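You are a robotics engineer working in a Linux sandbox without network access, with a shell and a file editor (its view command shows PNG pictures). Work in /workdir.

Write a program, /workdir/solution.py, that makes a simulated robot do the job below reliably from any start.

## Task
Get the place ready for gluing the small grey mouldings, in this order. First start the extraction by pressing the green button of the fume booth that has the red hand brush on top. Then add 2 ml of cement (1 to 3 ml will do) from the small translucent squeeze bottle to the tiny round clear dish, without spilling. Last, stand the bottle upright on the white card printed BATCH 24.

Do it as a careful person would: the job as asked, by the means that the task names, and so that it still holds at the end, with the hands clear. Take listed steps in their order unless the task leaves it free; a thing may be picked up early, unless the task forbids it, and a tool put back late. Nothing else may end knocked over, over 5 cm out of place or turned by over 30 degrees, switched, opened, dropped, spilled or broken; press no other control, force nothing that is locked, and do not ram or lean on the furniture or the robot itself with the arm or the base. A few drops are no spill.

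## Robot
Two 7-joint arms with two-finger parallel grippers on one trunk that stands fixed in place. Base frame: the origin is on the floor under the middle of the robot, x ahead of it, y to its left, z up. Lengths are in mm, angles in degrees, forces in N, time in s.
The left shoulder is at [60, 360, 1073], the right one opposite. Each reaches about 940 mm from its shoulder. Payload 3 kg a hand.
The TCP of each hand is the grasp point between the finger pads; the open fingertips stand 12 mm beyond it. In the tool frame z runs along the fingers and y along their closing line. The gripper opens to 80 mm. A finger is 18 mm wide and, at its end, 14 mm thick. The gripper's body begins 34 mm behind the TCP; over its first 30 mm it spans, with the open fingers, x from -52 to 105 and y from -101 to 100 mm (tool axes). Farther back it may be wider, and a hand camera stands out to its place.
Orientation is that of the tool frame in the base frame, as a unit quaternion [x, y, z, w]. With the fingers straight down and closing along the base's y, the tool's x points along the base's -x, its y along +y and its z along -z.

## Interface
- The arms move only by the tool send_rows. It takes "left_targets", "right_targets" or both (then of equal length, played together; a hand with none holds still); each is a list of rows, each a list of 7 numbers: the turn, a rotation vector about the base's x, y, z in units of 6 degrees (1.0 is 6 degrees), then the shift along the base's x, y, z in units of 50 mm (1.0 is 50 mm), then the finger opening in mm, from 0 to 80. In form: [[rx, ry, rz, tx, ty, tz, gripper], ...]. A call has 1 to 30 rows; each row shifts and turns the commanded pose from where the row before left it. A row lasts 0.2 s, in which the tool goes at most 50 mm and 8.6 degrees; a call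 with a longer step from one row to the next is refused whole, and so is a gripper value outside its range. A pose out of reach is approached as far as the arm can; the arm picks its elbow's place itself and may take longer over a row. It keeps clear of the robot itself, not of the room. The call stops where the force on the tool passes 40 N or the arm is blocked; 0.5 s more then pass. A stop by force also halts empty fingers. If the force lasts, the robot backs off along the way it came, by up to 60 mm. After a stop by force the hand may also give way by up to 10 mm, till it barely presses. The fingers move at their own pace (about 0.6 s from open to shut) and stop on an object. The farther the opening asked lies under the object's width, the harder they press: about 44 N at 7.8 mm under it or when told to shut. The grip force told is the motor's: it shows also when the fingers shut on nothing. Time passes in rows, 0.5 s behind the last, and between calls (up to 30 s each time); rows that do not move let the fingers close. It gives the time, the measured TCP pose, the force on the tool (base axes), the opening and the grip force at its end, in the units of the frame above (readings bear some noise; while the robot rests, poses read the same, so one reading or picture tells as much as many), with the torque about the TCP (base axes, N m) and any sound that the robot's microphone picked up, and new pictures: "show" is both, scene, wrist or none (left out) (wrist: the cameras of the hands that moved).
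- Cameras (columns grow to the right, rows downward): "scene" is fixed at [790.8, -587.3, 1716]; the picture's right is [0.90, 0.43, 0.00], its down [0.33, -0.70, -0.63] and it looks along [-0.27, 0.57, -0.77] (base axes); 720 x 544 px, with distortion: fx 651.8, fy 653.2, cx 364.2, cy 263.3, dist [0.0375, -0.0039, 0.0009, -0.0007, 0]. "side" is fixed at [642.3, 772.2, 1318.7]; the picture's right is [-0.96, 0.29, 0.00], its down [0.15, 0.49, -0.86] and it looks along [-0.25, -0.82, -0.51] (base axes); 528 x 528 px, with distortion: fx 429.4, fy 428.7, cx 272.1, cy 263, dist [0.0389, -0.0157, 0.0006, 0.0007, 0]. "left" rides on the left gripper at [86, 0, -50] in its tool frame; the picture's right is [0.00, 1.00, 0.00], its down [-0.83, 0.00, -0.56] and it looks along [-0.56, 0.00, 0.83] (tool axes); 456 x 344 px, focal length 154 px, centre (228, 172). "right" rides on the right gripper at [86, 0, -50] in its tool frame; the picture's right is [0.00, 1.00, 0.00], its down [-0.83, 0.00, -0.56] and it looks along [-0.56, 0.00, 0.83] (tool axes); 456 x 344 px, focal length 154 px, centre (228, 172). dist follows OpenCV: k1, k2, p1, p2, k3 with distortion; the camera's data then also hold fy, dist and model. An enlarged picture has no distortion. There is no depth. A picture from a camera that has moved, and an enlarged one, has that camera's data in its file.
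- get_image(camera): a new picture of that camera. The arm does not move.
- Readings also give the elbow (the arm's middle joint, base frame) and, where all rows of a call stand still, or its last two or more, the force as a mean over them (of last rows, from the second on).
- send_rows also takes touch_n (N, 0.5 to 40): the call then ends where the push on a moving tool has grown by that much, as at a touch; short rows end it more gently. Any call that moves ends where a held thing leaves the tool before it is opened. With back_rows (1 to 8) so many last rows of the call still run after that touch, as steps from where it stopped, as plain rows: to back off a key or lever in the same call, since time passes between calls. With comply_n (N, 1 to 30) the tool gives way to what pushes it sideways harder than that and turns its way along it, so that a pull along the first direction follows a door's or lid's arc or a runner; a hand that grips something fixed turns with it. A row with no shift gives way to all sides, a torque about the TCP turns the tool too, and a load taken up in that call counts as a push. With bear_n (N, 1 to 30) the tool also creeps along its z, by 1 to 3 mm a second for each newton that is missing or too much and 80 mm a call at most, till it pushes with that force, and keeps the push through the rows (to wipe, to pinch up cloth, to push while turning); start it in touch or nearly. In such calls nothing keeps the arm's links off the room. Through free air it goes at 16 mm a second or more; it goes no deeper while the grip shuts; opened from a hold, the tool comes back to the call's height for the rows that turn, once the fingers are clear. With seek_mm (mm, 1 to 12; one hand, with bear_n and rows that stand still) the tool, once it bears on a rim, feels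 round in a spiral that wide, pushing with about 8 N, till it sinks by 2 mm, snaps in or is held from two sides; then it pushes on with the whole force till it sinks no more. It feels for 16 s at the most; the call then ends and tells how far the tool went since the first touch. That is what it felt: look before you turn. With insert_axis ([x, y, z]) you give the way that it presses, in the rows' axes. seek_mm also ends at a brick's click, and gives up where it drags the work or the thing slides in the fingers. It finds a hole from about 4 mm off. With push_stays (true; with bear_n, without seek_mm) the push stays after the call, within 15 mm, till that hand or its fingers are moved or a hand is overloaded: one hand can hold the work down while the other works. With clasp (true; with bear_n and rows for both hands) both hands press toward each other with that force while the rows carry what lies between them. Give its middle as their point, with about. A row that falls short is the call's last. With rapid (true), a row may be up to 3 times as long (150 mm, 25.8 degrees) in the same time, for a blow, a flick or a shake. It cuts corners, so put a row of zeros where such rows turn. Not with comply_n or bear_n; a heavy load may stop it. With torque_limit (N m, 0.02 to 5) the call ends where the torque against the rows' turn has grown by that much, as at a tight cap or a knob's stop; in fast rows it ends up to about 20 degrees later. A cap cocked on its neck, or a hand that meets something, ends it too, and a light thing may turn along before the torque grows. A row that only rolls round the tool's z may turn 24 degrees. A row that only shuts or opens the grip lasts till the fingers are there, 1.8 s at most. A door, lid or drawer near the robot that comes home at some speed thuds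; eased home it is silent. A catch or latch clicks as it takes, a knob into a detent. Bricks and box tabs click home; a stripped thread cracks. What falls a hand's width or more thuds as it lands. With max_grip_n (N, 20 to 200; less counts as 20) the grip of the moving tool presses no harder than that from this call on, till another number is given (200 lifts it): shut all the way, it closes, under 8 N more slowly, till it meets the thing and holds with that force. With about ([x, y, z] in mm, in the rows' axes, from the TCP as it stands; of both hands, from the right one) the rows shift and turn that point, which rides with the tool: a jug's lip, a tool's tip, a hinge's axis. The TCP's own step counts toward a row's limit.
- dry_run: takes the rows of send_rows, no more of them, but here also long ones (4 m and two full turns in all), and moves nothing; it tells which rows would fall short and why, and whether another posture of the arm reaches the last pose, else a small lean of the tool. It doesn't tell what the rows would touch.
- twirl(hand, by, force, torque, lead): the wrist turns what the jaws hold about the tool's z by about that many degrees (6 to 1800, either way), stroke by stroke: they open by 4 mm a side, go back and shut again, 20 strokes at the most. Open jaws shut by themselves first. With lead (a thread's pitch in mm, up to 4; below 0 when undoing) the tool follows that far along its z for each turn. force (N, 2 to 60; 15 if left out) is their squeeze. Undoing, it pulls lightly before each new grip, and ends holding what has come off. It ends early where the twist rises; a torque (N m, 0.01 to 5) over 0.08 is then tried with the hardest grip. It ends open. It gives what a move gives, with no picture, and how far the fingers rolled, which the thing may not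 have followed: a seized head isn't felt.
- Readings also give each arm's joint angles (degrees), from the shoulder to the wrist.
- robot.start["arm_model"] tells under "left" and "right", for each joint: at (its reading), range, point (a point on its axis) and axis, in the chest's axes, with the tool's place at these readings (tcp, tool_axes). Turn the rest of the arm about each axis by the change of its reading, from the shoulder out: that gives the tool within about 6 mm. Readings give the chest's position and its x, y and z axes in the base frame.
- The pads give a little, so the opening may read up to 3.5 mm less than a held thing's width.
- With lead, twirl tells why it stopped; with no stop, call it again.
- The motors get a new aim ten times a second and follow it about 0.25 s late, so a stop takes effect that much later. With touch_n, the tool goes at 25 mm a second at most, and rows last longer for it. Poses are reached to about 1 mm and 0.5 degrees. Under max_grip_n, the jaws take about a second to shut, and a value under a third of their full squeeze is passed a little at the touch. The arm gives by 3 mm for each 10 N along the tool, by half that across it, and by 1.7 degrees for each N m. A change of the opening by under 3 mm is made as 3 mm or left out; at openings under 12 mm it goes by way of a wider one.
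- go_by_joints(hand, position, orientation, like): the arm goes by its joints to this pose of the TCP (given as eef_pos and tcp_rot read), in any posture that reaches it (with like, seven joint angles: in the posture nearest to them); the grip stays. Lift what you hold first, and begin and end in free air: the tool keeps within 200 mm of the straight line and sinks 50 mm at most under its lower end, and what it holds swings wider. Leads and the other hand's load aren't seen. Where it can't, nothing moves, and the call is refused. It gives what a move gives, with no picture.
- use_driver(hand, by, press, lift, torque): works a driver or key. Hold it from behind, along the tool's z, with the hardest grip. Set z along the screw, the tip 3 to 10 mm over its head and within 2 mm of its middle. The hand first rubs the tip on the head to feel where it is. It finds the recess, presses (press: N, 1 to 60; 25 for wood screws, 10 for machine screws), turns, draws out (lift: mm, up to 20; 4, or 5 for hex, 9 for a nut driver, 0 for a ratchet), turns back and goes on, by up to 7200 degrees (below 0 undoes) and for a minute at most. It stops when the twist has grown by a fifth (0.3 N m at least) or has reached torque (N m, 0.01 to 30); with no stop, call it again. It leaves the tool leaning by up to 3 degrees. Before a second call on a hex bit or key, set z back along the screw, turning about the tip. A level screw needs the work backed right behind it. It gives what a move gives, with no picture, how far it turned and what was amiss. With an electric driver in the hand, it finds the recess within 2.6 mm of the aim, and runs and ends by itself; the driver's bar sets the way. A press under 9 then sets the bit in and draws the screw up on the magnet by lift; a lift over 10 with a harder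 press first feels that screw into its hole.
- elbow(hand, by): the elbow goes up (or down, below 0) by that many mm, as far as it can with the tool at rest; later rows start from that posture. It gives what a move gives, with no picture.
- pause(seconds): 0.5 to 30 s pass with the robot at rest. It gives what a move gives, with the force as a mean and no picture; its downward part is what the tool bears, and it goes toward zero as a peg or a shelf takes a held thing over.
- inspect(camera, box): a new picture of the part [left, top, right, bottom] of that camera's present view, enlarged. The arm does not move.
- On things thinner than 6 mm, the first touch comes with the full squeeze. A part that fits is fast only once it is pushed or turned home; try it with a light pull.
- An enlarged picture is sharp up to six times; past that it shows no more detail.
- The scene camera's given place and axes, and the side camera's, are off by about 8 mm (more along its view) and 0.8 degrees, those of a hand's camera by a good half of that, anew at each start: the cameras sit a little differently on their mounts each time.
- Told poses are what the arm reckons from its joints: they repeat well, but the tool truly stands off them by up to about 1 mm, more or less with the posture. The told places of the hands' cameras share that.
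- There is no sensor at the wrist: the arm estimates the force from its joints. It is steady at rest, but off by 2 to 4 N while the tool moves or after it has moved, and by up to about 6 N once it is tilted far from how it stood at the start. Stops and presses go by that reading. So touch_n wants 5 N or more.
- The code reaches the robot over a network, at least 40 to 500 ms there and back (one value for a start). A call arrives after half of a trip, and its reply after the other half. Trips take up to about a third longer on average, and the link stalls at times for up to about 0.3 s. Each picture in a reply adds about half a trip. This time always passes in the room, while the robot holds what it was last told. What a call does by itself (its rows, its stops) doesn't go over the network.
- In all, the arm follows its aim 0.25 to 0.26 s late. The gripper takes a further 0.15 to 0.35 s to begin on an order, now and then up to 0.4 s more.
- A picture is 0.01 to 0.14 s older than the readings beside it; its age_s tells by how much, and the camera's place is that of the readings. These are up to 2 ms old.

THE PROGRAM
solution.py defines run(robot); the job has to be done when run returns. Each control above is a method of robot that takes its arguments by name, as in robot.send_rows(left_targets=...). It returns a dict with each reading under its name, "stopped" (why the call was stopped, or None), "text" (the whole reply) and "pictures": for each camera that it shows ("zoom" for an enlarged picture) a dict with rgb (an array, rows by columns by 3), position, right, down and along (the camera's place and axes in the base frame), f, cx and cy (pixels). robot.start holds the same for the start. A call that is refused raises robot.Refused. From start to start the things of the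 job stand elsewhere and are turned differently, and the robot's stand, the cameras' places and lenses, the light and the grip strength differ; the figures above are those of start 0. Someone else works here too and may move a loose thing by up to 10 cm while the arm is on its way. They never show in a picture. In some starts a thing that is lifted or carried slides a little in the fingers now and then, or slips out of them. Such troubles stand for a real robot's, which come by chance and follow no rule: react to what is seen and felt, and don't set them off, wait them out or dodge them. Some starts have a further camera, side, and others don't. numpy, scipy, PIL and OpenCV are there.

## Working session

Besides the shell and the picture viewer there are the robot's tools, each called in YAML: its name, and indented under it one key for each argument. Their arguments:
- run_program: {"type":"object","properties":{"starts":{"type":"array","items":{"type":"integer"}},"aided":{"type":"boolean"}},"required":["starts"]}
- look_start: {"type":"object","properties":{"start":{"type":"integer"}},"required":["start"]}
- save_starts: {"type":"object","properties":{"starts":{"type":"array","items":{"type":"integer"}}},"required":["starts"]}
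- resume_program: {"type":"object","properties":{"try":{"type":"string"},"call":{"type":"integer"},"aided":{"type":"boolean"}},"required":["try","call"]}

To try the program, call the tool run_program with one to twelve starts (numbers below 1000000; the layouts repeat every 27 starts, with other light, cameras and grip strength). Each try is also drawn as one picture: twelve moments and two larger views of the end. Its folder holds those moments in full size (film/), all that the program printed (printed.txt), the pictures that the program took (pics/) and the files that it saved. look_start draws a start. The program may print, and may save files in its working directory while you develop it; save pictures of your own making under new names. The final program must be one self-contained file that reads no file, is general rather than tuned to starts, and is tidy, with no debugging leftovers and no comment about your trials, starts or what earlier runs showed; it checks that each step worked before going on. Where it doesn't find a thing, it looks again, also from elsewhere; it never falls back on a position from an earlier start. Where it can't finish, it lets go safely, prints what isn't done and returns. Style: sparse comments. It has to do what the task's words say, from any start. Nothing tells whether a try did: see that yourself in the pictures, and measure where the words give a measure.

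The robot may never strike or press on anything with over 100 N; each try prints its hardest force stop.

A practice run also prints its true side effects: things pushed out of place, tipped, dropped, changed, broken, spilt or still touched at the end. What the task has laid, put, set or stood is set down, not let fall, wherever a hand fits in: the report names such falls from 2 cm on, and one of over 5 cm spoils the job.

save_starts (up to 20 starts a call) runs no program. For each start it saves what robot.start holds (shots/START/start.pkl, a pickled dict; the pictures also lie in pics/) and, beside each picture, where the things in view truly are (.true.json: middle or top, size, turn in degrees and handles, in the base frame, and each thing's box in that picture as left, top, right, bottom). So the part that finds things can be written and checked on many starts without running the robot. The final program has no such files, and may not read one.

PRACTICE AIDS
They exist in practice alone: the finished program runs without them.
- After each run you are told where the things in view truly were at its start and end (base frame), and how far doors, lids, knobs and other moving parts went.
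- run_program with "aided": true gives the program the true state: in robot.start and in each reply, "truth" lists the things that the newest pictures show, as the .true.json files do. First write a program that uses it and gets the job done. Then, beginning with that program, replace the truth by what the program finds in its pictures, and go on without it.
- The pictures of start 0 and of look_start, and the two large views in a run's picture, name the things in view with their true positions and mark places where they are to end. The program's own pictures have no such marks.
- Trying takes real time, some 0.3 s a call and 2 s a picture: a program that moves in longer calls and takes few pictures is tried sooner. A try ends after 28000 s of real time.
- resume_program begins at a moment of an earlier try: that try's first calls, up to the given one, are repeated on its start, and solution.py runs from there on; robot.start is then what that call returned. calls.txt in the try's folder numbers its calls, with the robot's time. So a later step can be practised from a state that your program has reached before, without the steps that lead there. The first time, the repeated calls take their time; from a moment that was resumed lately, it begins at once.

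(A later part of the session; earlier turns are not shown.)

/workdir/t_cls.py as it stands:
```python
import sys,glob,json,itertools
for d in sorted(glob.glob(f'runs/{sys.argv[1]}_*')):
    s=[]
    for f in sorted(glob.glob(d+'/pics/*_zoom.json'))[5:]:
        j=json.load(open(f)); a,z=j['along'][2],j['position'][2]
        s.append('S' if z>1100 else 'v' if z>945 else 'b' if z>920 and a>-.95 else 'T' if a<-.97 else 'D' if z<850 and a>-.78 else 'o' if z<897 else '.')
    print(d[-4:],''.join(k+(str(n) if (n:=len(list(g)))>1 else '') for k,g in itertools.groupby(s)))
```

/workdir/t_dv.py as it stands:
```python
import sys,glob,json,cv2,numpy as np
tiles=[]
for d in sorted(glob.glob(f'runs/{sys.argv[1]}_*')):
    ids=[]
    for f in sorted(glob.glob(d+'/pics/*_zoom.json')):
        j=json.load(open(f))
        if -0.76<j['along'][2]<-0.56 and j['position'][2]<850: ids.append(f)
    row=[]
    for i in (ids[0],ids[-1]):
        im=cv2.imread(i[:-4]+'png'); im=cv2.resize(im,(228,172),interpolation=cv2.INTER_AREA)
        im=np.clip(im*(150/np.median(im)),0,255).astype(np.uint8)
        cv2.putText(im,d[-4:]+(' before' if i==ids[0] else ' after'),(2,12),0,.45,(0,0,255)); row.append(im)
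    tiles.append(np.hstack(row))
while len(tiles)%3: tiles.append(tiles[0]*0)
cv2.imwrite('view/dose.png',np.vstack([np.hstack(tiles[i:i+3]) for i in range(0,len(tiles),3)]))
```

run_program:
  starts: [1051,1052,1053,1054,1055,1056,1057,1058,1059,1060,1061,1062]

```text
start 1051: the program ran to its end; ended at 237 s after 120 calls; force stops 0; side effects: none; picture: runs/081_start1051/film.png
truly, at the start (base frame, mm): green start button of the left fume booth middle [844.0, -263.0, 898.0], slid to -0.0 (shut 0.0, open 4.0); squeeze bottle of plastic cement middle [552.0, 236.0, 791.0], turned 163.0 degrees; clear cement dish middle [734.0, 201.0, 753.0], turned 153.0 degrees; batch card middle [377.0, 284.0, 751.0], turned 37.0 degrees; red stop button of the left fume booth middle [844.0, -269.0, 985.0], slid to -0.0 (shut 0.0, open 4.0); cone peg middle [586.0, 154.0, 752.0], turned 150.0 degrees; cone peg middle [606.0, 170.0, 752.0], turned -70.0 degrees; plain-headed moulding middle [650.0, 227.0, 754.0], turned -65.0 degrees; cone peg middle [602.0, 151.0, 752.0], turned 160.0 degrees; cone peg middle [620.0, 171.0, 752.0], turned 10.0 degrees; small moulding middle [661.0, 301.0, 752.0], turned -90.0 degrees; cone peg middle [594.0, 137.0, 752.0], turned -30.0 degrees; cone peg middle [632.0, 158.0, 752.0], turned -120.0 degrees; small moulding middle [674.0, 283.0, 752.0], turned -40.0 degrees; cone peg middle [615.0, 145.0, 752.0], turned -10.0 degrees; cone peg middle [586.0, 123.0, 752.0], turned 70.0 degrees
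truly, at the end (base frame, mm): green start button of the left fume booth middle [844.0, -263.0, 898.0], slid to -0.0 (shut 0.0, open 4.0); squeeze bottle of plastic cement middle [378.0, 283.0, 794.0], turned -46.0 degrees; clear cement dish middle [734.0, 201.0, 753.0], turned 153.0 degrees; batch card middle [377.0, 284.0, 751.0], turned 37.0 degrees
truly, parts that move: green start button of the left fume booth slides from 0 (shut) to 4 (open) mm: -0 at the start, -0 to 3.4 on the way, -0 at the end; red stop button of the left fume booth slides from 0 (shut) to 4 (open) mm: -0 at the start, -0 to -0 on the way, -0 at the end; fan speed knob of the left fume booth turns from 0 (shut) to 120 (open) degrees: 0 at the start, 0 to 0 on the way, 0 at the end; thumb key of the lighter slides from 0 (shut) to 5 (open) mm: -0 at the start, -0 to -0 on the way, -0 at the end
Done: the extraction is on, about 1.6 ml were added, and the bottle stands on the card.

start 1052: the program ran to its end; ended at 231 s after 125 calls; force stops 0; side effects: none; picture: runs/081_start1052/film.png
truly, at the start (base frame, mm): green start button of the left fume booth middle [894.0, -263.0, 898.0], slid to -0.0 (shut 0.0, open 4.0); squeeze bottle of plastic cement middle [653.0, 319.0, 791.0], turned 58.0 degrees; clear cement dish middle [605.0, 19.0, 753.0], turned 63.0 degrees; batch card middle [460.0, 386.0, 751.0], turned 130.0 degrees; plain-headed moulding middle [700.0, 227.0, 754.0], turned -65.0 degrees; cone peg middle [656.0, 170.0, 752.0], turned -70.0 degrees; cone peg middle [636.0, 154.0, 752.0], turned 150.0 degrees; cone peg middle [670.0, 171.0, 752.0], turned 10.0 degrees; cone peg middle [652.0, 151.0, 752.0], turned 160.0 degrees;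 cone peg middle [644.0, 137.0, 752.0], turned -30.0 degrees; cone peg middle [682.0, 158.0, 752.0], turned -120.0 degrees; cone peg middle [665.0, 145.0, 752.0], turned -10.0 degrees; cone peg middle [636.0, 123.0, 752.0], turned 70.0 degrees; cone peg middle [657.0, 131.0, 752.0], turned 25.0 degrees; cone peg middle [680.0, 142.0, 752.0], turned 110.0 degrees; cone peg middle [659.0, 113.0, 752.0], turned -140.0 degrees
truly, at the end (base frame, mm): green start button of the left fume booth middle [894.0, -263.0, 898.0], slid to -0.0 (shut 0.0, open 4.0); squeeze bottle of plastic cement middle [460.0, 385.0, 794.0], turned -152.0 degrees; clear cement dish middle [605.0, 19.0, 753.0], turned 63.0 degrees; batch card middle [460.0, 386.0, 751.0], turned 130.0 degrees
truly, parts that move: green start button of the left fume booth slides from 0 (shut) to 4 (open) mm: -0 at the start, -0 to 3.7 on the way, -0 at the end; red stop button of the left fume booth slides from 0 (shut) to 4 (open) mm: -0 at the start, -0 to -0 on the way, -0 at the end; fan speed knob of the left fume booth turns from 0 (shut) to 120 (open) degrees: 0 at the start, 0 to 0 on the way, 0 at the end
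Done: the extraction is on, about 1.7 ml were added, and the bottle stands on the card.

start 1053: the program ran to its end; ended at 208 s after 144 calls; force stops 0; side effects: none; picture: runs/081_start1053/film.png
truly, at the start (base frame, mm): green start button of the left fume booth middle [844.0, -213.0, 898.0], slid to -0.0 (shut 0.0, open 4.0); squeeze bottle of plastic cement middle [516.0, 381.0, 791.0], turned 38.0 degrees; clear cement dish middle [544.0, 109.0, 753.0], turned -112.0 degrees; batch card middle [329.0, 236.0, 751.0], turned -166.0 degrees; cone peg middle [586.0, 204.0, 752.0], turned 150.0 degrees; cone peg middle [606.0, 220.0, 752.0], turned -70.0 degrees; cone peg middle [602.0, 201.0, 752.0], turned 160.0 degrees; cone peg middle [620.0, 221.0, 752.0], turned 10.0 degrees; cone peg middle [594.0, 187.0, 752.0], turned -30.0 degrees; cone peg middle [586.0, 173.0, 752.0], turned 70.0 degrees; cone peg middle [615.0, 195.0, 752.0], turned -10.0 degrees; cone peg middle [632.0, 208.0, 752.0], turned -120.0 degrees; plain-headed moulding middle [650.0, 277.0, 754.0], turned -65.0 degrees; cone peg middle [607.0, 181.0, 752.0], turned 25.0 degrees; cone peg middle [630.0, 192.0, 752.0], turned 110.0 degrees; cone peg middle [609.0, 163.0, 752.0], turned -140.0 degrees
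truly, at the end (base frame, mm): green start button of the left fume booth middle [844.0, -213.0, 898.0], slid to -0.0 (shut 0.0, open 4.0); squeeze bottle of plastic cement middle [329.0, 237.0, 794.0], turned 86.0 degrees; clear cement dish middle [544.0, 109.0, 753.0], turned -112.0 degrees; batch card middle [329.0, 236.0, 751.0], turned -166.0 degrees
truly, parts that move: green start button of the left fume booth slides from 0 (shut) to 4 (open) mm: -0 at the start, -0 to 3.6 on the way, -0 at the end; red stop button of the left fume booth slides from 0 (shut) to 4 (open) mm: -0 at the start, -0 to -0 on the way, -0 at the end; fan speed knob of the left fume booth turns from 0 (shut) to 120 (open) degrees: 0 at the start, 0 to 0 on the way, 0 at the end
Done: the extraction is on, about 2.1 ml were added, and the bottle stands on the card.

start 1054: the program ran to its end; ended at 398 s after 250 calls; force stops 0; side effects: none; picture: runs/081_start1054/film.png
truly, at the start (base frame, mm): green start button of the left fume booth middle [844.0, -213.0, 898.0], slid to -0.0 (shut 0.0, open 4.0); squeeze bottle of plastic cement middle [570.0, 122.0, 791.0], turned -160.0 degrees; clear cement dish middle [685.0, 395.0, 753.0], turned 120.0 degrees; batch card middle [362.0, 191.0, 751.0], turned 153.0 degrees; sheet of paper with paint spots middle [908.0, 405.0, 1060.0], its own corners [[854.0, 456.0, 1060.0], [862.0, 346.0, 1060.0], [962.0, 353.0, 1060.0], [954.0, 463.0, 1060.0]], 100% lying open; plain-headed moulding middle [650.0, 277.0, 754.0], turned -65.0 degrees; cone peg middle [606.0, 220.0, 752.0], turned -70.0 degrees; cone peg middle [620.0, 221.0, 752.0], turned 10.0 degrees; cone peg middle [586.0, 204.0, 752.0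], turned 150.0 degrees; cone peg middle [632.0, 208.0, 752.0], turned -120.0 degrees; cone peg middle [602.0, 201.0, 752.0], turned 160.0 degrees; cone peg middle [615.0, 195.0, 752.0], turned -10.0 degrees; cone peg middle [630.0, 192.0, 752.0], turned 110.0 degrees; cone peg middle [594.0, 187.0, 752.0], turned -30.0 degrees; cone peg middle [607.0, 181.0, 752.0], turned 25.0 degrees; cone peg middle [586.0, 173.0, 752.0], turned 70.0 degrees
truly, at the end (base frame, mm): green start button of the left fume booth middle [844.0, -213.0, 898.0], slid to -0.0 (shut 0.0, open 4.0); squeeze bottle of plastic cement middle [361.0, 191.0, 794.0], turned 78.0 degrees; clear cement dish middle [686.0, 395.0, 753.0], turned 119.0 degrees; batch card middle [362.0, 191.0, 751.0], turned 153.0 degrees
truly, parts that move: green start button of the left fume booth slides from 0 (shut) to 4 (open) mm: -0 at the start, -0 to 3.6 on the way, -0 at the end; red stop button of the left fume booth slides from 0 (shut) to 4 (open) mm: -0 at the start, -0 to -0 on the way, -0 at the end; fan speed knob of the left fume booth turns from 0 (shut) to 120 (open) degrees: 0 at the start, 0 to 0 on the way, 0 at the end
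Done: the extraction is on, about 1.6 ml were added, and the bottle stands on the card.

start 1055: the program ran to its end; ended at 170 s after 103 calls; force stops 0; side effects: none; picture: runs/081_start1055/film.png
truly, at the start (base frame, mm): green start button of the left fume booth middle [844.0, -213.0, 898.0], slid to -0.0 (shut 0.0, open 4.0); squeeze bottle of plastic cement middle [562.0, 254.0, 791.0], turned 67.0 degrees; clear cement dish middle [473.0, 316.0, 753.0], turned -9.0 degrees; batch card middle [364.0, 299.0, 751.0], turned 97.0 degrees; sheet of paper with paint spots middle [908.0, 405.0, 1060.0], its own corners [[854.0, 456.0, 1060.0], [862.0, 346.0, 1060.0], [962.0, 353.0, 1060.0], [954.0, 463.0, 1060.0]], 100% lying open; plain-headed moulding middle [650.0, 277.0, 754.0], turned -65.0 degrees; cone peg middle [620.0, 221.0, 752.0], turned 10.0 degrees; cone peg middle [586.0, 204.0, 752.0], turned 150.0 degrees; cone peg middle [594.0, 187.0, 752.0], turned -30.0 degrees; cone peg middle [630.0, 192.0, 752.0], turned 110.0 degrees; cone peg middle [607.0, 181.0, 752.0], turned 25.0 degrees; cone peg middle [586.0, 173.0, 752.0], turned 70.0 degrees; cone peg middle [609.0, 163.0, 752.0], turned -140.0 degrees; beige tray of sorted mouldings middle [667.0, -641.0, 759.0], turned -96.0 degrees; plate moulding middle [794.0, 317.0, 752.0], turned -30.0 degrees; plate moulding middle [795.0, 299.0, 752.0], turned 80.0 degrees
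truly, at the end (base frame, mm): green start button of the left fume booth middle [844.0, -213.0, 898.0], slid to -0.0 (shut 0.0, open 4.0); squeeze bottle of plastic cement middle [364.0, 298.0, 794.0], turned 52.0 degrees; clear cement dish middle [473.0, 316.0, 753.0], turned -9.0 degrees; batch card middle [364.0, 299.0, 751.0], turned 97.0 degrees
truly, parts that move: green start button of the left fume booth slides from 0 (shut) to 4 (open) mm: -0 at the start, -0 to 3.8 on the way, -0 at the end; red stop button of the left fume booth slides from 0 (shut) to 4 (open) mm: -0 at the start, -0 to -0 on the way, -0 at the end; fan speed knob of the left fume booth turns from 0 (shut) to 120 (open) degrees: 0 at the start, 0 to 0 on the way, 0 at the end
Done: the extraction is on, about 2.0 ml were added, and the bottle stands on the card.

start 1056: the program ran to its end; ended at 291 s after 180 calls; force stops 0; side effects: none; picture: runs/081_start1056/film.png
truly, at the start (base frame, mm): green start button of the left fume booth middle [894.0, -213.0, 898.0], slid to -0.0 (shut 0.0, open 4.0); squeeze bottle of plastic cement middle [632.0, 341.0, 791.0], turned -170.0 degrees; clear cement dish middle [745.0, 388.0, 753.0], turned -38.0 degrees; batch card middle [408.0, 274.0, 751.0], turned 162.0 degrees; plain-headed moulding middle [700.0, 277.0, 754.0], turned -65.0 degrees; crumpled tape scrap middle [807.0, 185.0, 753.0], turned -125.0 degrees; blue dispensing needle middle [798.0, 168.0, 753.0], turned -148.0 degrees; black-headed moulding middle [686.0, 42.0, 754.0], turned 60.0 degrees; black-headed moulding middle [668.0, 33.0, 754.0], turned 110.0 degrees; plate moulding middle [845.0, 299.0, 752.0], turned 80.0 degrees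; plate moulding middle [844.0, 317.0, 752.0], turned -30.0 degrees; black-headed moulding middle [655.0, 17.0, 754.0], turned 150.0 degrees; plain-headed moulding middle [850.0, 281.0, 754.0], turned 110.0 degrees; crumpled tape scrap middle [825.0, 176.0, 753.0], turned -40.0 degrees; plate moulding middle [858.0, 308.0, 752.0], turned -80.0 degrees; beige tray of sorted mouldings middle [717.0, -641.0, 759.0], turned -96.0 degrees
truly, at the end (base frame, mm): green start button of the left fume booth middle [894.0, -213.0, 898.0], slid to -0.0 (shut 0.0, open 4.0); squeeze bottle of plastic cement middle [406.0, 276.0, 794.0], turned -110.0 degrees; clear cement dish middle [746.0, 388.0, 753.0], turned -38.0 degrees; batch card middle [408.0, 274.0, 751.0], turned 162.0 degrees
truly, parts that move: green start button of the left fume booth slides from 0 (shut) to 4 (open) mm: -0 at the start, -0 to 3.7 on the way, -0 at the end; red stop button of the left fume booth slides from 0 (shut) to 4 (open) mm: -0 at the start, -0 to -0 on the way, -0 at the end; fan speed knob of the left fume booth turns from 0 (shut) to 120 (open) degrees: 0 at the start, 0 to 0 on the way, 0 at the end; thumb key of the lighter slides from 0 (shut) to 5 (open) mm: -0 at the start, -0 to -0 on the way, -0 at the end
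Done: the extraction is on, about 1.6 ml were added, and the bottle stands on the card.

start 1057: the program ran to its end; ended at 177 s after 108 calls; force stops 0; side effects: none; picture: runs/081_start1057/film.png
truly, at the start (base frame, mm): green start button of the left fume booth middle [844.0, -163.0, 898.0], slid to -0.0 (shut 0.0, open 4.0); squeeze bottle of plastic cement middle [523.0, 483.0, 791.0], turned 66.0 degrees; clear cement dish middle [522.0, 130.0, 753.0], turned 31.0 degrees; batch card middle [468.0, 240.0, 751.0], turned -62.0 degrees; red stop button of the left fume booth middle [844.0, -169.0, 985.0], slid to -0.0 (shut 0.0, open 4.0); cone peg middle [586.0, 254.0, 752.0], turned 150.0 degrees; cone peg middle [586.0, 223.0, 752.0], turned 70.0 degrees; cone peg middle [594.0, 237.0, 752.0], turned -30.0 degrees; cone peg middle [602.0, 251.0, 752.0], turned 160.0 degrees; cone peg middle [606.0, 270.0, 752.0], turned -70.0 degrees; cone peg middle [607.0, 231.0, 752.0], turned 25.0 degrees; cone peg middle [609.0, 213.0, 752.0], turned -140.0 degrees; cone peg middle [615.0, 245.0, 752.0], turned -10.0 degrees; cone peg middle [620.0, 271.0, 752.0], turned 10.0 degrees; cone peg middle [632.0, 258.0, 752.0], turned -120.0 degrees; cone peg middle [630.0, 242.0, 752.0], turned 110.0 degrees
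truly, at the end (base frame, mm): green start button of the left fume booth middle [844.0, -163.0, 898.0], slid to -0.0 (shut 0.0, open 4.0); squeeze bottle of plastic cement middle [470.0, 238.0, 794.0], turned -144.0 degrees; clear cement dish middle [522.0, 130.0, 753.0], turned 31.0 degrees; batch card middle [468.0, 240.0, 751.0], turned -62.0 degrees
truly, parts that move: green start button of the left fume booth slides from 0 (shut) to 4 (open) mm: -0 at the start, -0 to 3.8 on the way, -0 at the end; red stop button of the left fume booth slides from 0 (shut) to 4 (open) mm: -0 at the start, -0 to -0 on the way, -0 at the end; fan speed knob of the left fume booth turns from 0 (shut) to 120 (open) degrees: 0 at the start, 0 to 0 on the way, 0 at the end
Done: the extraction is on, about 1.5 ml were added, and the bottle stands on the card.

start 1058: the program ran to its end; ended at 234 s after 115 calls; force stops 0; side effects: none; picture: runs/081_start1058/film.png
truly, at the start (base frame, mm): green start button of the left fume booth middle [844.0, -213.0, 898.0], slid to -0.0 (shut 0.0, open 4.0); squeeze bottle of plastic cement middle [568.0, 270.0, 791.0], turned -58.0 degrees; clear cement dish middle [638.0, 97.0, 753.0], turned -171.0 degrees; batch card middle [450.0, 183.0, 751.0], turned 156.0 degrees; cone peg middle [586.0, 204.0, 752.0], turned 150.0 degrees; cone peg middle [586.0, 173.0, 752.0], turned 70.0 degrees; cone peg middle [594.0, 187.0, 752.0], turned -30.0 degrees; cone peg middle [602.0, 201.0, 752.0], turned 160.0 degrees; cone peg middle [606.0, 220.0, 752.0], turned -70.0 degrees; cone peg middle [607.0, 181.0, 752.0], turned 25.0 degrees; cone peg middle [609.0, 163.0, 752.0], turned -140.0 degrees; cone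 peg middle [615.0, 195.0, 752.0], turned -10.0 degrees; cone peg middle [620.0, 221.0, 752.0], turned 10.0 degrees; cone peg middle [632.0, 208.0, 752.0], turned -120.0 degrees; cone peg middle [630.0, 192.0, 752.0], turned 110.0 degrees; plain-headed moulding middle [650.0, 277.0, 754.0], turned -65.0 degrees
truly, at the end (base frame, mm): green start button of the left fume booth middle [844.0, -213.0, 898.0], slid to -0.0 (shut 0.0, open 4.0); squeeze bottle of plastic cement middle [450.0, 186.0, 794.0], turned -99.0 degrees; clear cement dish middle [638.0, 97.0, 753.0], turned -171.0 degrees; batch card middle [450.0, 183.0, 751.0], turned 156.0 degrees
truly, parts that move: green start button of the left fume booth slides from 0 (shut) to 4 (open) mm: -0 at the start, -0 to 3.7 on the way, -0 at the end; red stop button of the left fume booth slides from 0 (shut) to 4 (open) mm: -0 at the start, -0 to -0 on the way, -0 at the end; fan speed knob of the left fume booth turns from 0 (shut) to 120 (open) degrees: 0 at the start, 0 to 0 on the way, 0 at the end
Done: the extraction is on, about 1.9 ml were added, and the bottle stands on the card.

start 1059: the program ran to its end; ended at 156 s after 107 calls; force stops 0; side effects: none; picture: runs/081_start1059/film.png
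truly, at the start (base frame, mm): green start button of the left fume booth middle [894.0, -363.0, 898.0], slid to -0.0 (shut 0.0, open 4.0); squeeze bottle of plastic cement middle [597.0, 59.0, 791.0], turned 99.0 degrees; clear cement dish middle [785.0, 255.0, 753.0], turned 41.0 degrees; batch card middle [363.0, 234.0, 751.0], turned 28.0 degrees; sheet of paper with paint spots middle [958.0, 255.0, 1060.0], its own corners [[904.0, 306.0, 1060.0], [912.0, 197.0, 1060.0], [1012.0, 204.0, 1060.0], [1004.0, 313.0, 1060.0]], 100% lying open; plain-headed moulding middle [700.0, 127.0, 754.0], turned -65.0 degrees; cone peg middle [636.0, 54.0, 752.0], turned 150.0 degrees; cone peg middle [652.0, 51.0, 752.0], turned 160.0 degrees; cone peg middle [682.0, 58.0, 752.0], turned -120.0 degrees; cone peg middle [680.0, 42.0, 752.0], turned 110.0 degrees; cone peg middle [636.0, 23.0, 752.0], turned 70.0 degrees; cone peg middle [659.0, 13.0, 752.0], turned -140.0 degrees; plate moulding middle [844.0, 167.0, 752.0], turned -30.0 degrees; square yellow-rimmed tray middle [726.0, 463.0, 760.0], turned -87.0 degrees; plain-headed moulding middle [861.0, 201.0, 754.0], turned 30.0 degrees; plate moulding middle [845.0, 149.0, 752.0], turned 80.0 degrees
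truly, at the end (base frame, mm): green start button of the left fume booth middle [894.0, -363.0, 898.0], slid to -0.0 (shut 0.0, open 4.0); squeeze bottle of plastic cement middle [361.0, 234.0, 794.0], turned 145.0 degrees; clear cement dish middle [785.0, 255.0, 753.0], turned 41.0 degrees; batch card middle [363.0, 234.0, 751.0], turned 28.0 degrees
truly, parts that move: green start button of the left fume booth slides from 0 (shut) to 4 (open) mm: -0 at the start, -0 to 4 on the way, -0 at the end; red stop button of the left fume booth slides from 0 (shut) to 4 (open) mm: -0 at the start, -0 to -0 on the way, -0 at the end; fan speed knob of the left fume booth turns from 0 (shut) to 120 (open) degrees: 0 at the start, 0 to 0 on the way, 0 at the end
Done: the extraction is on, about 1.6 ml were added, and the bottle stands on the card.

start 1060: the program ran to its end; ended at 204 s after 114 calls; force stops 0; side effects: none; picture: runs/081_start1060/film.png
truly, at the start (base frame, mm): green start button of the left fume booth middle [411.0, -783.0, 898.0], slid to -0.0 (shut 0.0, open 4.0); squeeze bottle of plastic cement middle [536.0, -177.0, 791.0], turned -142.0 degrees; clear cement dish middle [388.0, -242.0, 753.0], turned 122.0 degrees; batch card middle [482.0, 11.0, 751.0], turned 17.0 degrees; black-headed moulding middle [385.0, -462.0, 754.0], turned 155.0 degrees; black-headed moulding middle [390.0, -478.0, 754.0], turned 65.0 degrees; black-headed moulding middle [405.0, -451.0, 754.0], turned 105.0 degrees; black-headed moulding middle [394.0, -495.0, 754.0], turned 125.0 degrees; black-headed moulding middle [393.0, -516.0, 754.0], turned -175.0 degrees; black-headed moulding middle [425.0, -449.0, 754.0], turned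 65.0 degrees; black-headed moulding middle [389.0, -537.0, 754.0], turned 35.0 degrees; black-headed moulding middle [445.0, -455.0, 754.0], turned 15.0 degrees; black-headed moulding middle [410.0, -548.0, 754.0], turned -125.0 degrees; black-headed moulding middle [465.0, -470.0, 754.0], turned 115.0 degrees; black-headed moulding middle [425.0, -548.0, 754.0], turned -105.0 degrees; red stop button of the left fume booth middle [407.0, -787.0, 985.0], slid to -0.0 (shut 0.0, open 4.0)
truly, at the end (base frame, mm): green start button of the left fume booth middle [411.0, -783.0, 898.0], slid to -0.0 (shut 0.0, open 4.0); squeeze bottle of plastic cement middle [485.0, 16.0, 794.0], turned 114.0 degrees; clear cement dish middle [388.0, -242.0, 753.0], turned 122.0 degrees; batch card middle [482.0, 11.0, 751.0], turned 17.0 degrees; red stop button of the left fume booth middle [407.0, -787.0, 985.0], slid to -0.0 (shut 0.0, open 4.0)
truly, parts that move: green start button of the left fume booth slides from 0 (shut) to 4 (open) mm: -0 at the start, -0 to 4 on the way, -0 at the end; red stop button of the left fume booth slides from 0 (shut) to 4 (open) mm: -0 at the start, -0 to -0 on the way, -0 at the end; fan speed knob of the left fume booth turns from 0 (shut) to 120 (open) degrees: 0 at the start, 0 to 0 on the way, 0 at the end
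Done: the extraction is on, about 1.5 ml were added, and the bottle stands on the card.

start 1061: the program ran to its end; ended at 201 s after 113 calls; force stops 0; side effects: none; picture: runs/081_start1061/film.png
truly, at the start (base frame, mm): green start button of the left fume booth middle [894.0, -263.0, 898.0], slid to -0.0 (shut 0.0, open 4.0); squeeze bottle of plastic cement middle [609.0, 203.0, 791.0], turned 43.0 degrees; clear cement dish middle [810.0, 221.0, 753.0], turned 3.0 degrees; batch card middle [415.0, 310.0, 751.0], turned 154.0 degrees; plain-headed moulding middle [700.0, 227.0, 754.0], turned -65.0 degrees; cone peg middle [659.0, 113.0, 752.0], turned -140.0 degrees
truly, at the end (base frame, mm): green start button of the left fume booth middle [894.0, -263.0, 898.0], slid to -0.0 (shut 0.0, open 4.0); squeeze bottle of plastic cement middle [415.0, 308.0, 794.0], turned -2.0 degrees; clear cement dish middle [810.0, 221.0, 753.0], turned 3.0 degrees; batch card middle [415.0, 310.0, 751.0], turned 154.0 degrees
truly, parts that move: green start button of the left fume booth slides from 0 (shut) to 4 (open) mm: -0 at the start, -0 to 3.6 on the way, -0 at the end; red stop button of the left fume booth slides from 0 (shut) to 4 (open) mm: -0 at the start, -0 to -0 on the way, -0 at the end; fan speed knob of the left fume booth turns from 0 (shut) to 120 (open) degrees: 0 at the start, 0 to 0 on the way, 0 at the end; thumb key of the lighter slides from 0 (shut) to 5 (open) mm: -0 at the start, -0 to -0 on the way, -0 at the end
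Done: the extraction is on, about 1.7 ml were added, and the bottle stands on the card.

start 1062: the program ran to its end; ended at 191 s after 113 calls; force stops 0; side effects: none; picture: runs/081_start1062/film.png
truly, at the start (base frame, mm): green start button of the left fume booth middle [794.0, -163.0, 898.0], slid to -0.0 (shut 0.0, open 4.0); squeeze bottle of plastic cement middle [461.0, 362.0, 791.0], turned 138.0 degrees; clear cement dish middle [420.0, 270.0, 753.0], turned -88.0 degrees; batch card middle [310.0, 366.0, 751.0], turned 4.0 degrees; sheet of paper with paint spots middle [858.0, 455.0, 1060.0], its own corners [[804.0, 506.0, 1060.0], [812.0, 397.0, 1060.0], [912.0, 404.0, 1060.0], [904.0, 513.0, 1060.0]], 100% lying open; small moulding middle [624.0, 383.0, 752.0], turned -40.0 degrees; plain-headed moulding middle [600.0, 327.0, 754.0], turned -65.0 degrees; cone peg middle [556.0, 270.0, 752.0], turned -70.0 degrees; cone peg middle [570.0, 272.0, 752.0], turned 10.0 degrees; cone peg middle [536.0, 254.0, 752.0], turned 150.0 degrees; cone peg middle [552.0, 251.0, 752.0], turned 160.0 degrees; cone peg middle [582.0, 258.0, 752.0], turned -120.0 degrees; cone peg middle [565.0, 245.0, 752.0], turned -10.0 degrees; cone peg middle [544.0, 238.0, 752.0], turned -30.0 degrees; cone peg middle [580.0, 242.0, 752.0], turned 110.0 degrees; cone peg middle [557.0, 231.0, 752.0], turned 25.0 degrees
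truly, at the end (base frame, mm): green start button of the left fume booth middle [794.0, -163.0, 898.0], slid to -0.0 (shut 0.0, open 4.0); squeeze bottle of plastic cement middle [310.0, 366.0, 794.0], turned -12.0 degrees; clear cement dish middle [420.0, 270.0, 753.0], turned -88.0 degrees; batch card middle [310.0, 366.0, 751.0], turned 4.0 degrees
truly, parts that move: green start button of the left fume booth slides from 0 (shut) to 4 (open) mm: -0 at the start, -0 to 3.6 on the way, -0 at the end; red stop button of the left fume booth slides from 0 (shut) to 4 (open) mm: -0 at the start, -0 to -0 on the way, -0 at the end; fan speed knob of the left fume booth turns from 0 (shut) to 120 (open) degrees: 0 at the start, 0 to 0 on the way, 0 at the end
Done: the extraction is on, about 1.9 ml were added, and the bottle stands on the card.
```

```bash
cd /workdir; python t_dv.py 081; python t_cls.py 081; timeout 540 python t_ms.py 081
```

```text
1051 S8v4bo.9T2D11.11ob
1052 S8v4bo.10T2D9.11ob
1053 S8v4bo.8T2D13.10ob2o.6ob
1054 S8v4bo.6T2D3.6ob3o.6T2D5.6ob3o.6T2D3.6ob3o.6T2D3.9ob
1055 S8v4bo.5T2D11.6ob
1056 S8vb2vbo.2T2D3.ob3o.2T2D3.ob3o.2T2D3.ob3o.2T2D3.10ob
1057 S8v4bo.2b3.3T2D11.6ob
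1058 S8vTv2bo.5T2D13.9ob
1059 S8v4bo.6T2D7.11ob
1060 S8v4bo.3vbo.4T2D7.9ob
1061 S8v4bo.6T2D9.11ob
1062 S8v4bo.5T2D13.7ob
1051 [4.3, None, None, 6.5, 6.9, 7.2] dish ml 2.1 | bottle [24.2, 21.8]
1052 [4.7, None, 5.9, 6.4, 7.2] dish ml 1.8 | bottle [24.0, 20.9]
1053 [4.9, None, 6.0, 6.3, 6.6, 7.2, 7.6] dish ml 2.0 | bottle [24.1, 21.5, 21.3, 21.6]
1054 [None, None, None, None, None, None, None, None, None]  | bottle [23.8, 24.0, 24.0, 23.9, 23.3, 23.3, 23.5, 23.2, 23.2, 23.3, 21.7]
1055 [4.8, None, None, 6.6, 6.9, 7.7] dish ml 2.1 | bottle [23.9, 21.2]
1056 [None, None, None, None, None, None, None, None]  | bottle [25.2]
1057 [4.8, 4.9, None, None, 6.3, 6.9] dish ml 1.5 | bottle [24.0, 21.5]
1058 [4.6, None, None, 6.2, 6.7, 7.1, 7.5] dish ml 2.1 | bottle [24.1, 21.5]
1059 [4.1, None, 5.9, 6.5] dish ml 1.8 | bottle [24.7, 22.3]
1060 [4.4, None, 5.7, 6.6] dish ml 1.6 | bottle [None, None, None, None]
1061 [4.4, 4.5, 6.0, 6.7, 6.9] dish ml 1.8 | bottle [24.2, 21.6]
1062 [4.7, None, None, 5.9, 6.6, 6.8, 7.3] dish ml 1.9 | bottle [24.0, 21.0]
```

View /workdir/view/dose.png

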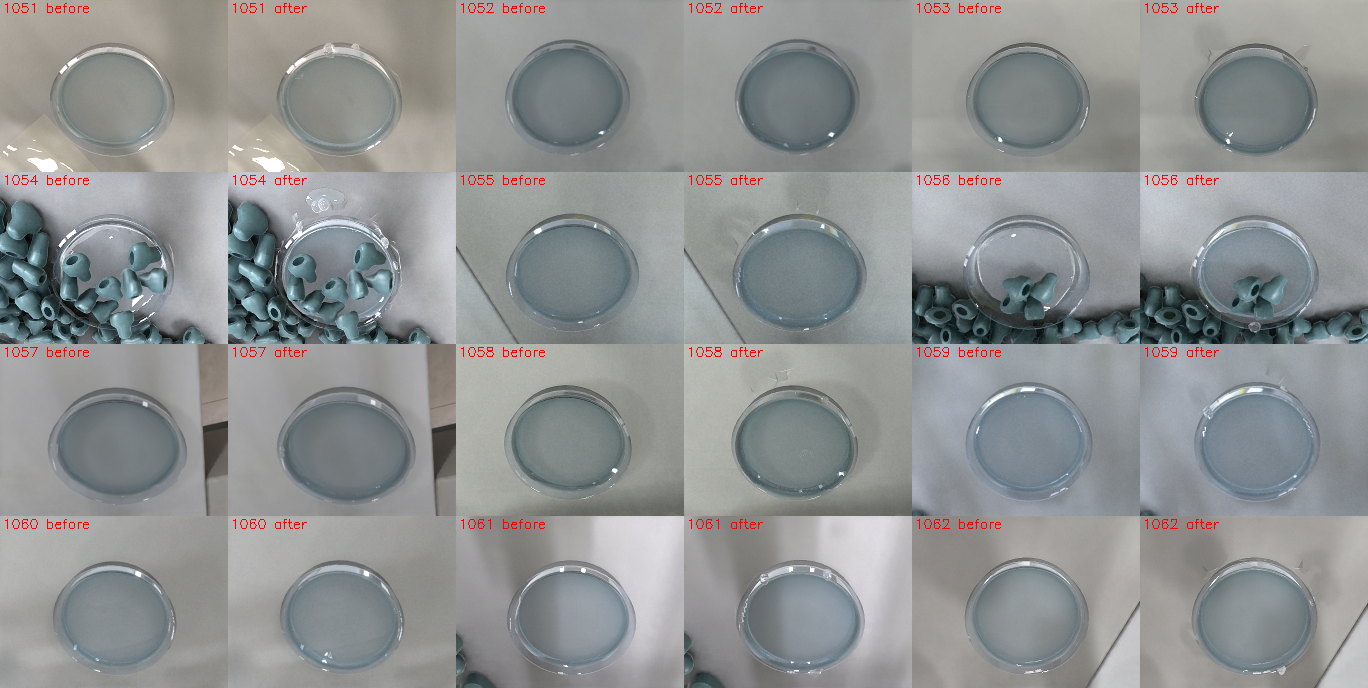

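```bash
cd /workdir && python - <<'EOF'
import glob,cv2,numpy as np
rows=[]
for s,a,b in((1053,-16,None),(1057,17,33),(1060,17,33),(1049,39,55),(1044,-16,None),(1056,13,29)):
    d=glob.glob(f'runs/08[01]_start{s}')[-1]; T=[]
    for f in sorted(glob.glob(d+'/pics/*_zoom.png'))[a:b]:
        im=cv2.resize(cv2.imread(f),(114,86),interpolation=cv2.INTER_AREA); cv2.putText(im,f'{s} '+f[-12:-9],(1,10),0,.35,(0,0,255)); T.append(im)
    rows+= [np.hstack(T[:8]),np.hstack(T[8:])]
cv2.imwrite('view/seq.png',np.vstack(rows))
EOF
```

```text
(no output)
```

View /workdir/view/seq.png

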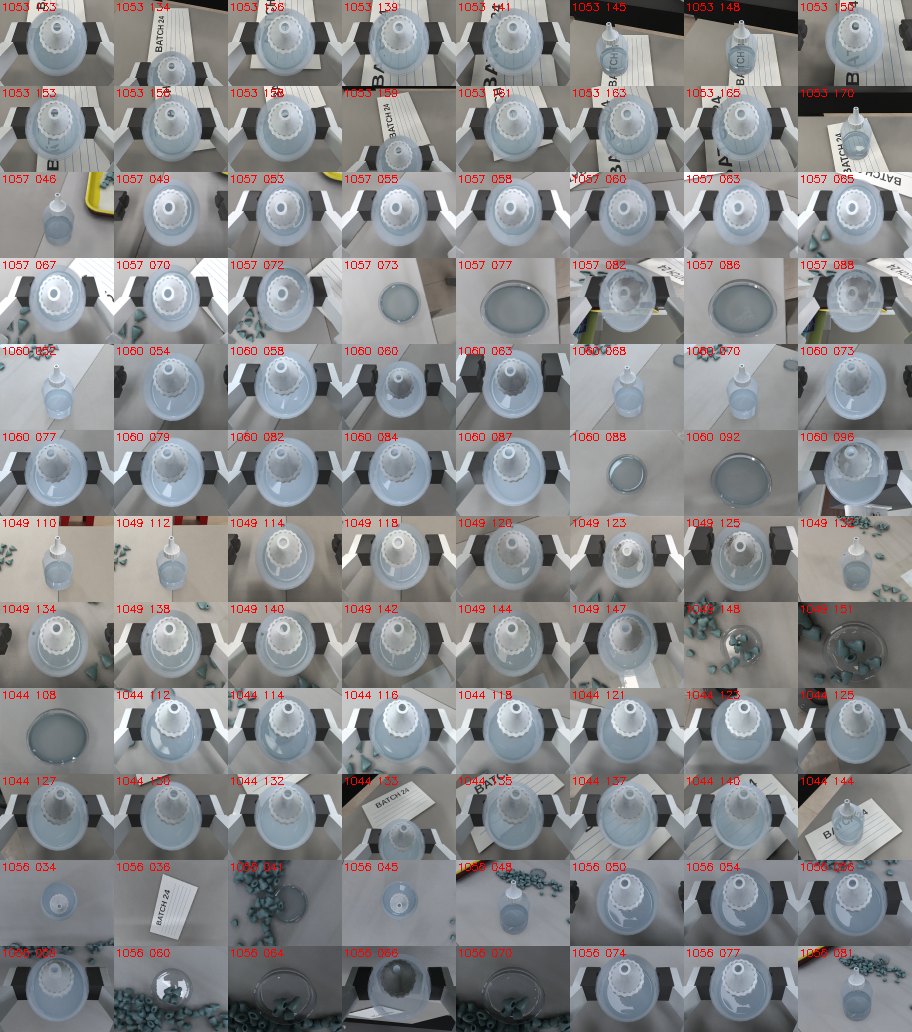

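View /workdir/runs/081_start1060/film.png

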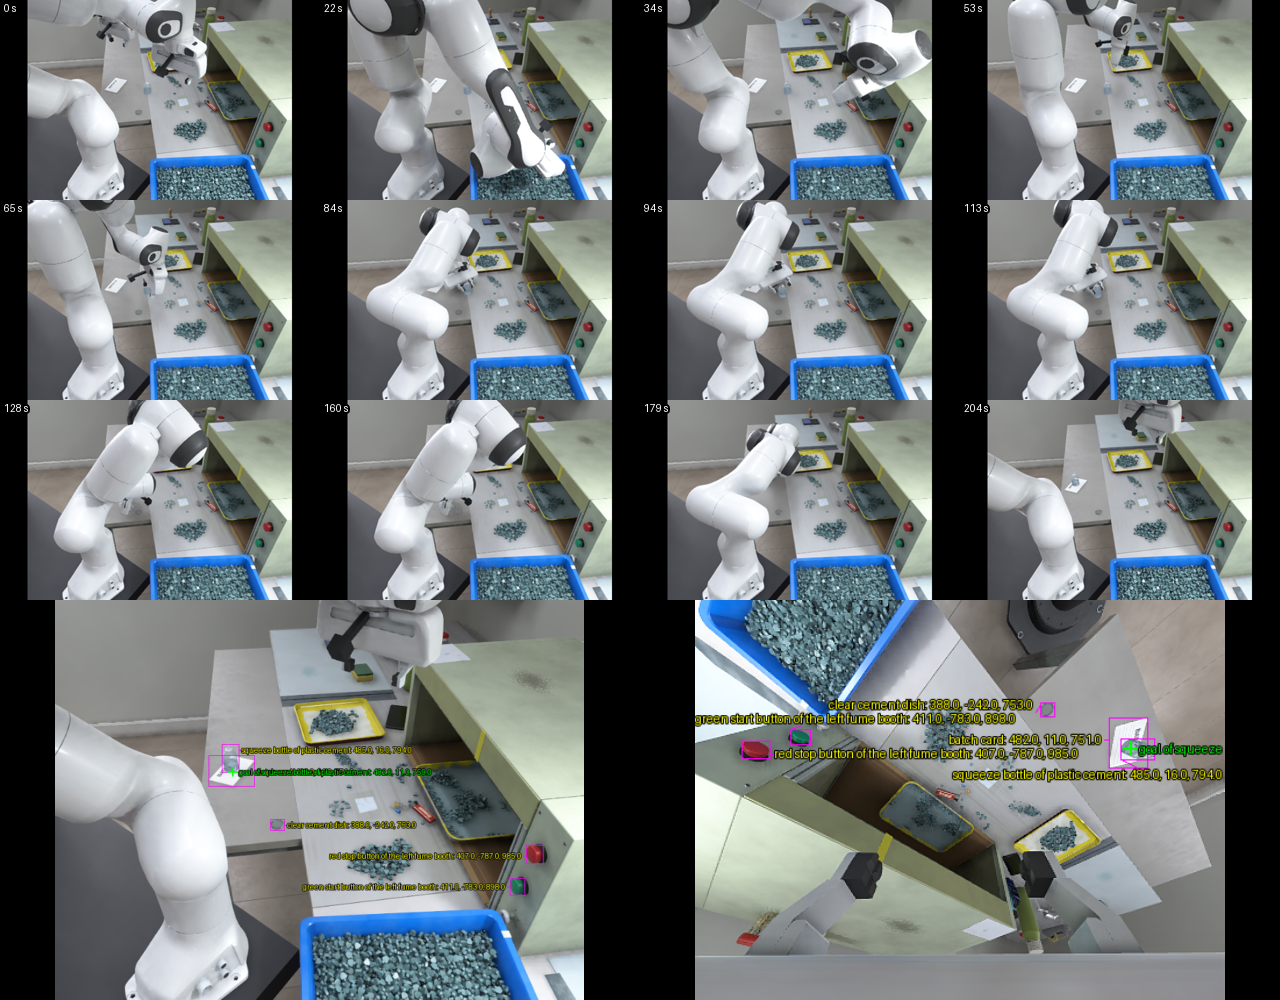

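```bash
cd /workdir && cmp solution.py runs/081_start1062/solution.py && cmp solution.py runs/080_start1039/solution.py && echo "final file = tested file"; grep -nE "open\(|pickle|truth|imwrite|\.save|\.load" solution.py; python -m py_compile solution.py && echo compiles
```

```text
final file = tested file
compiles
```

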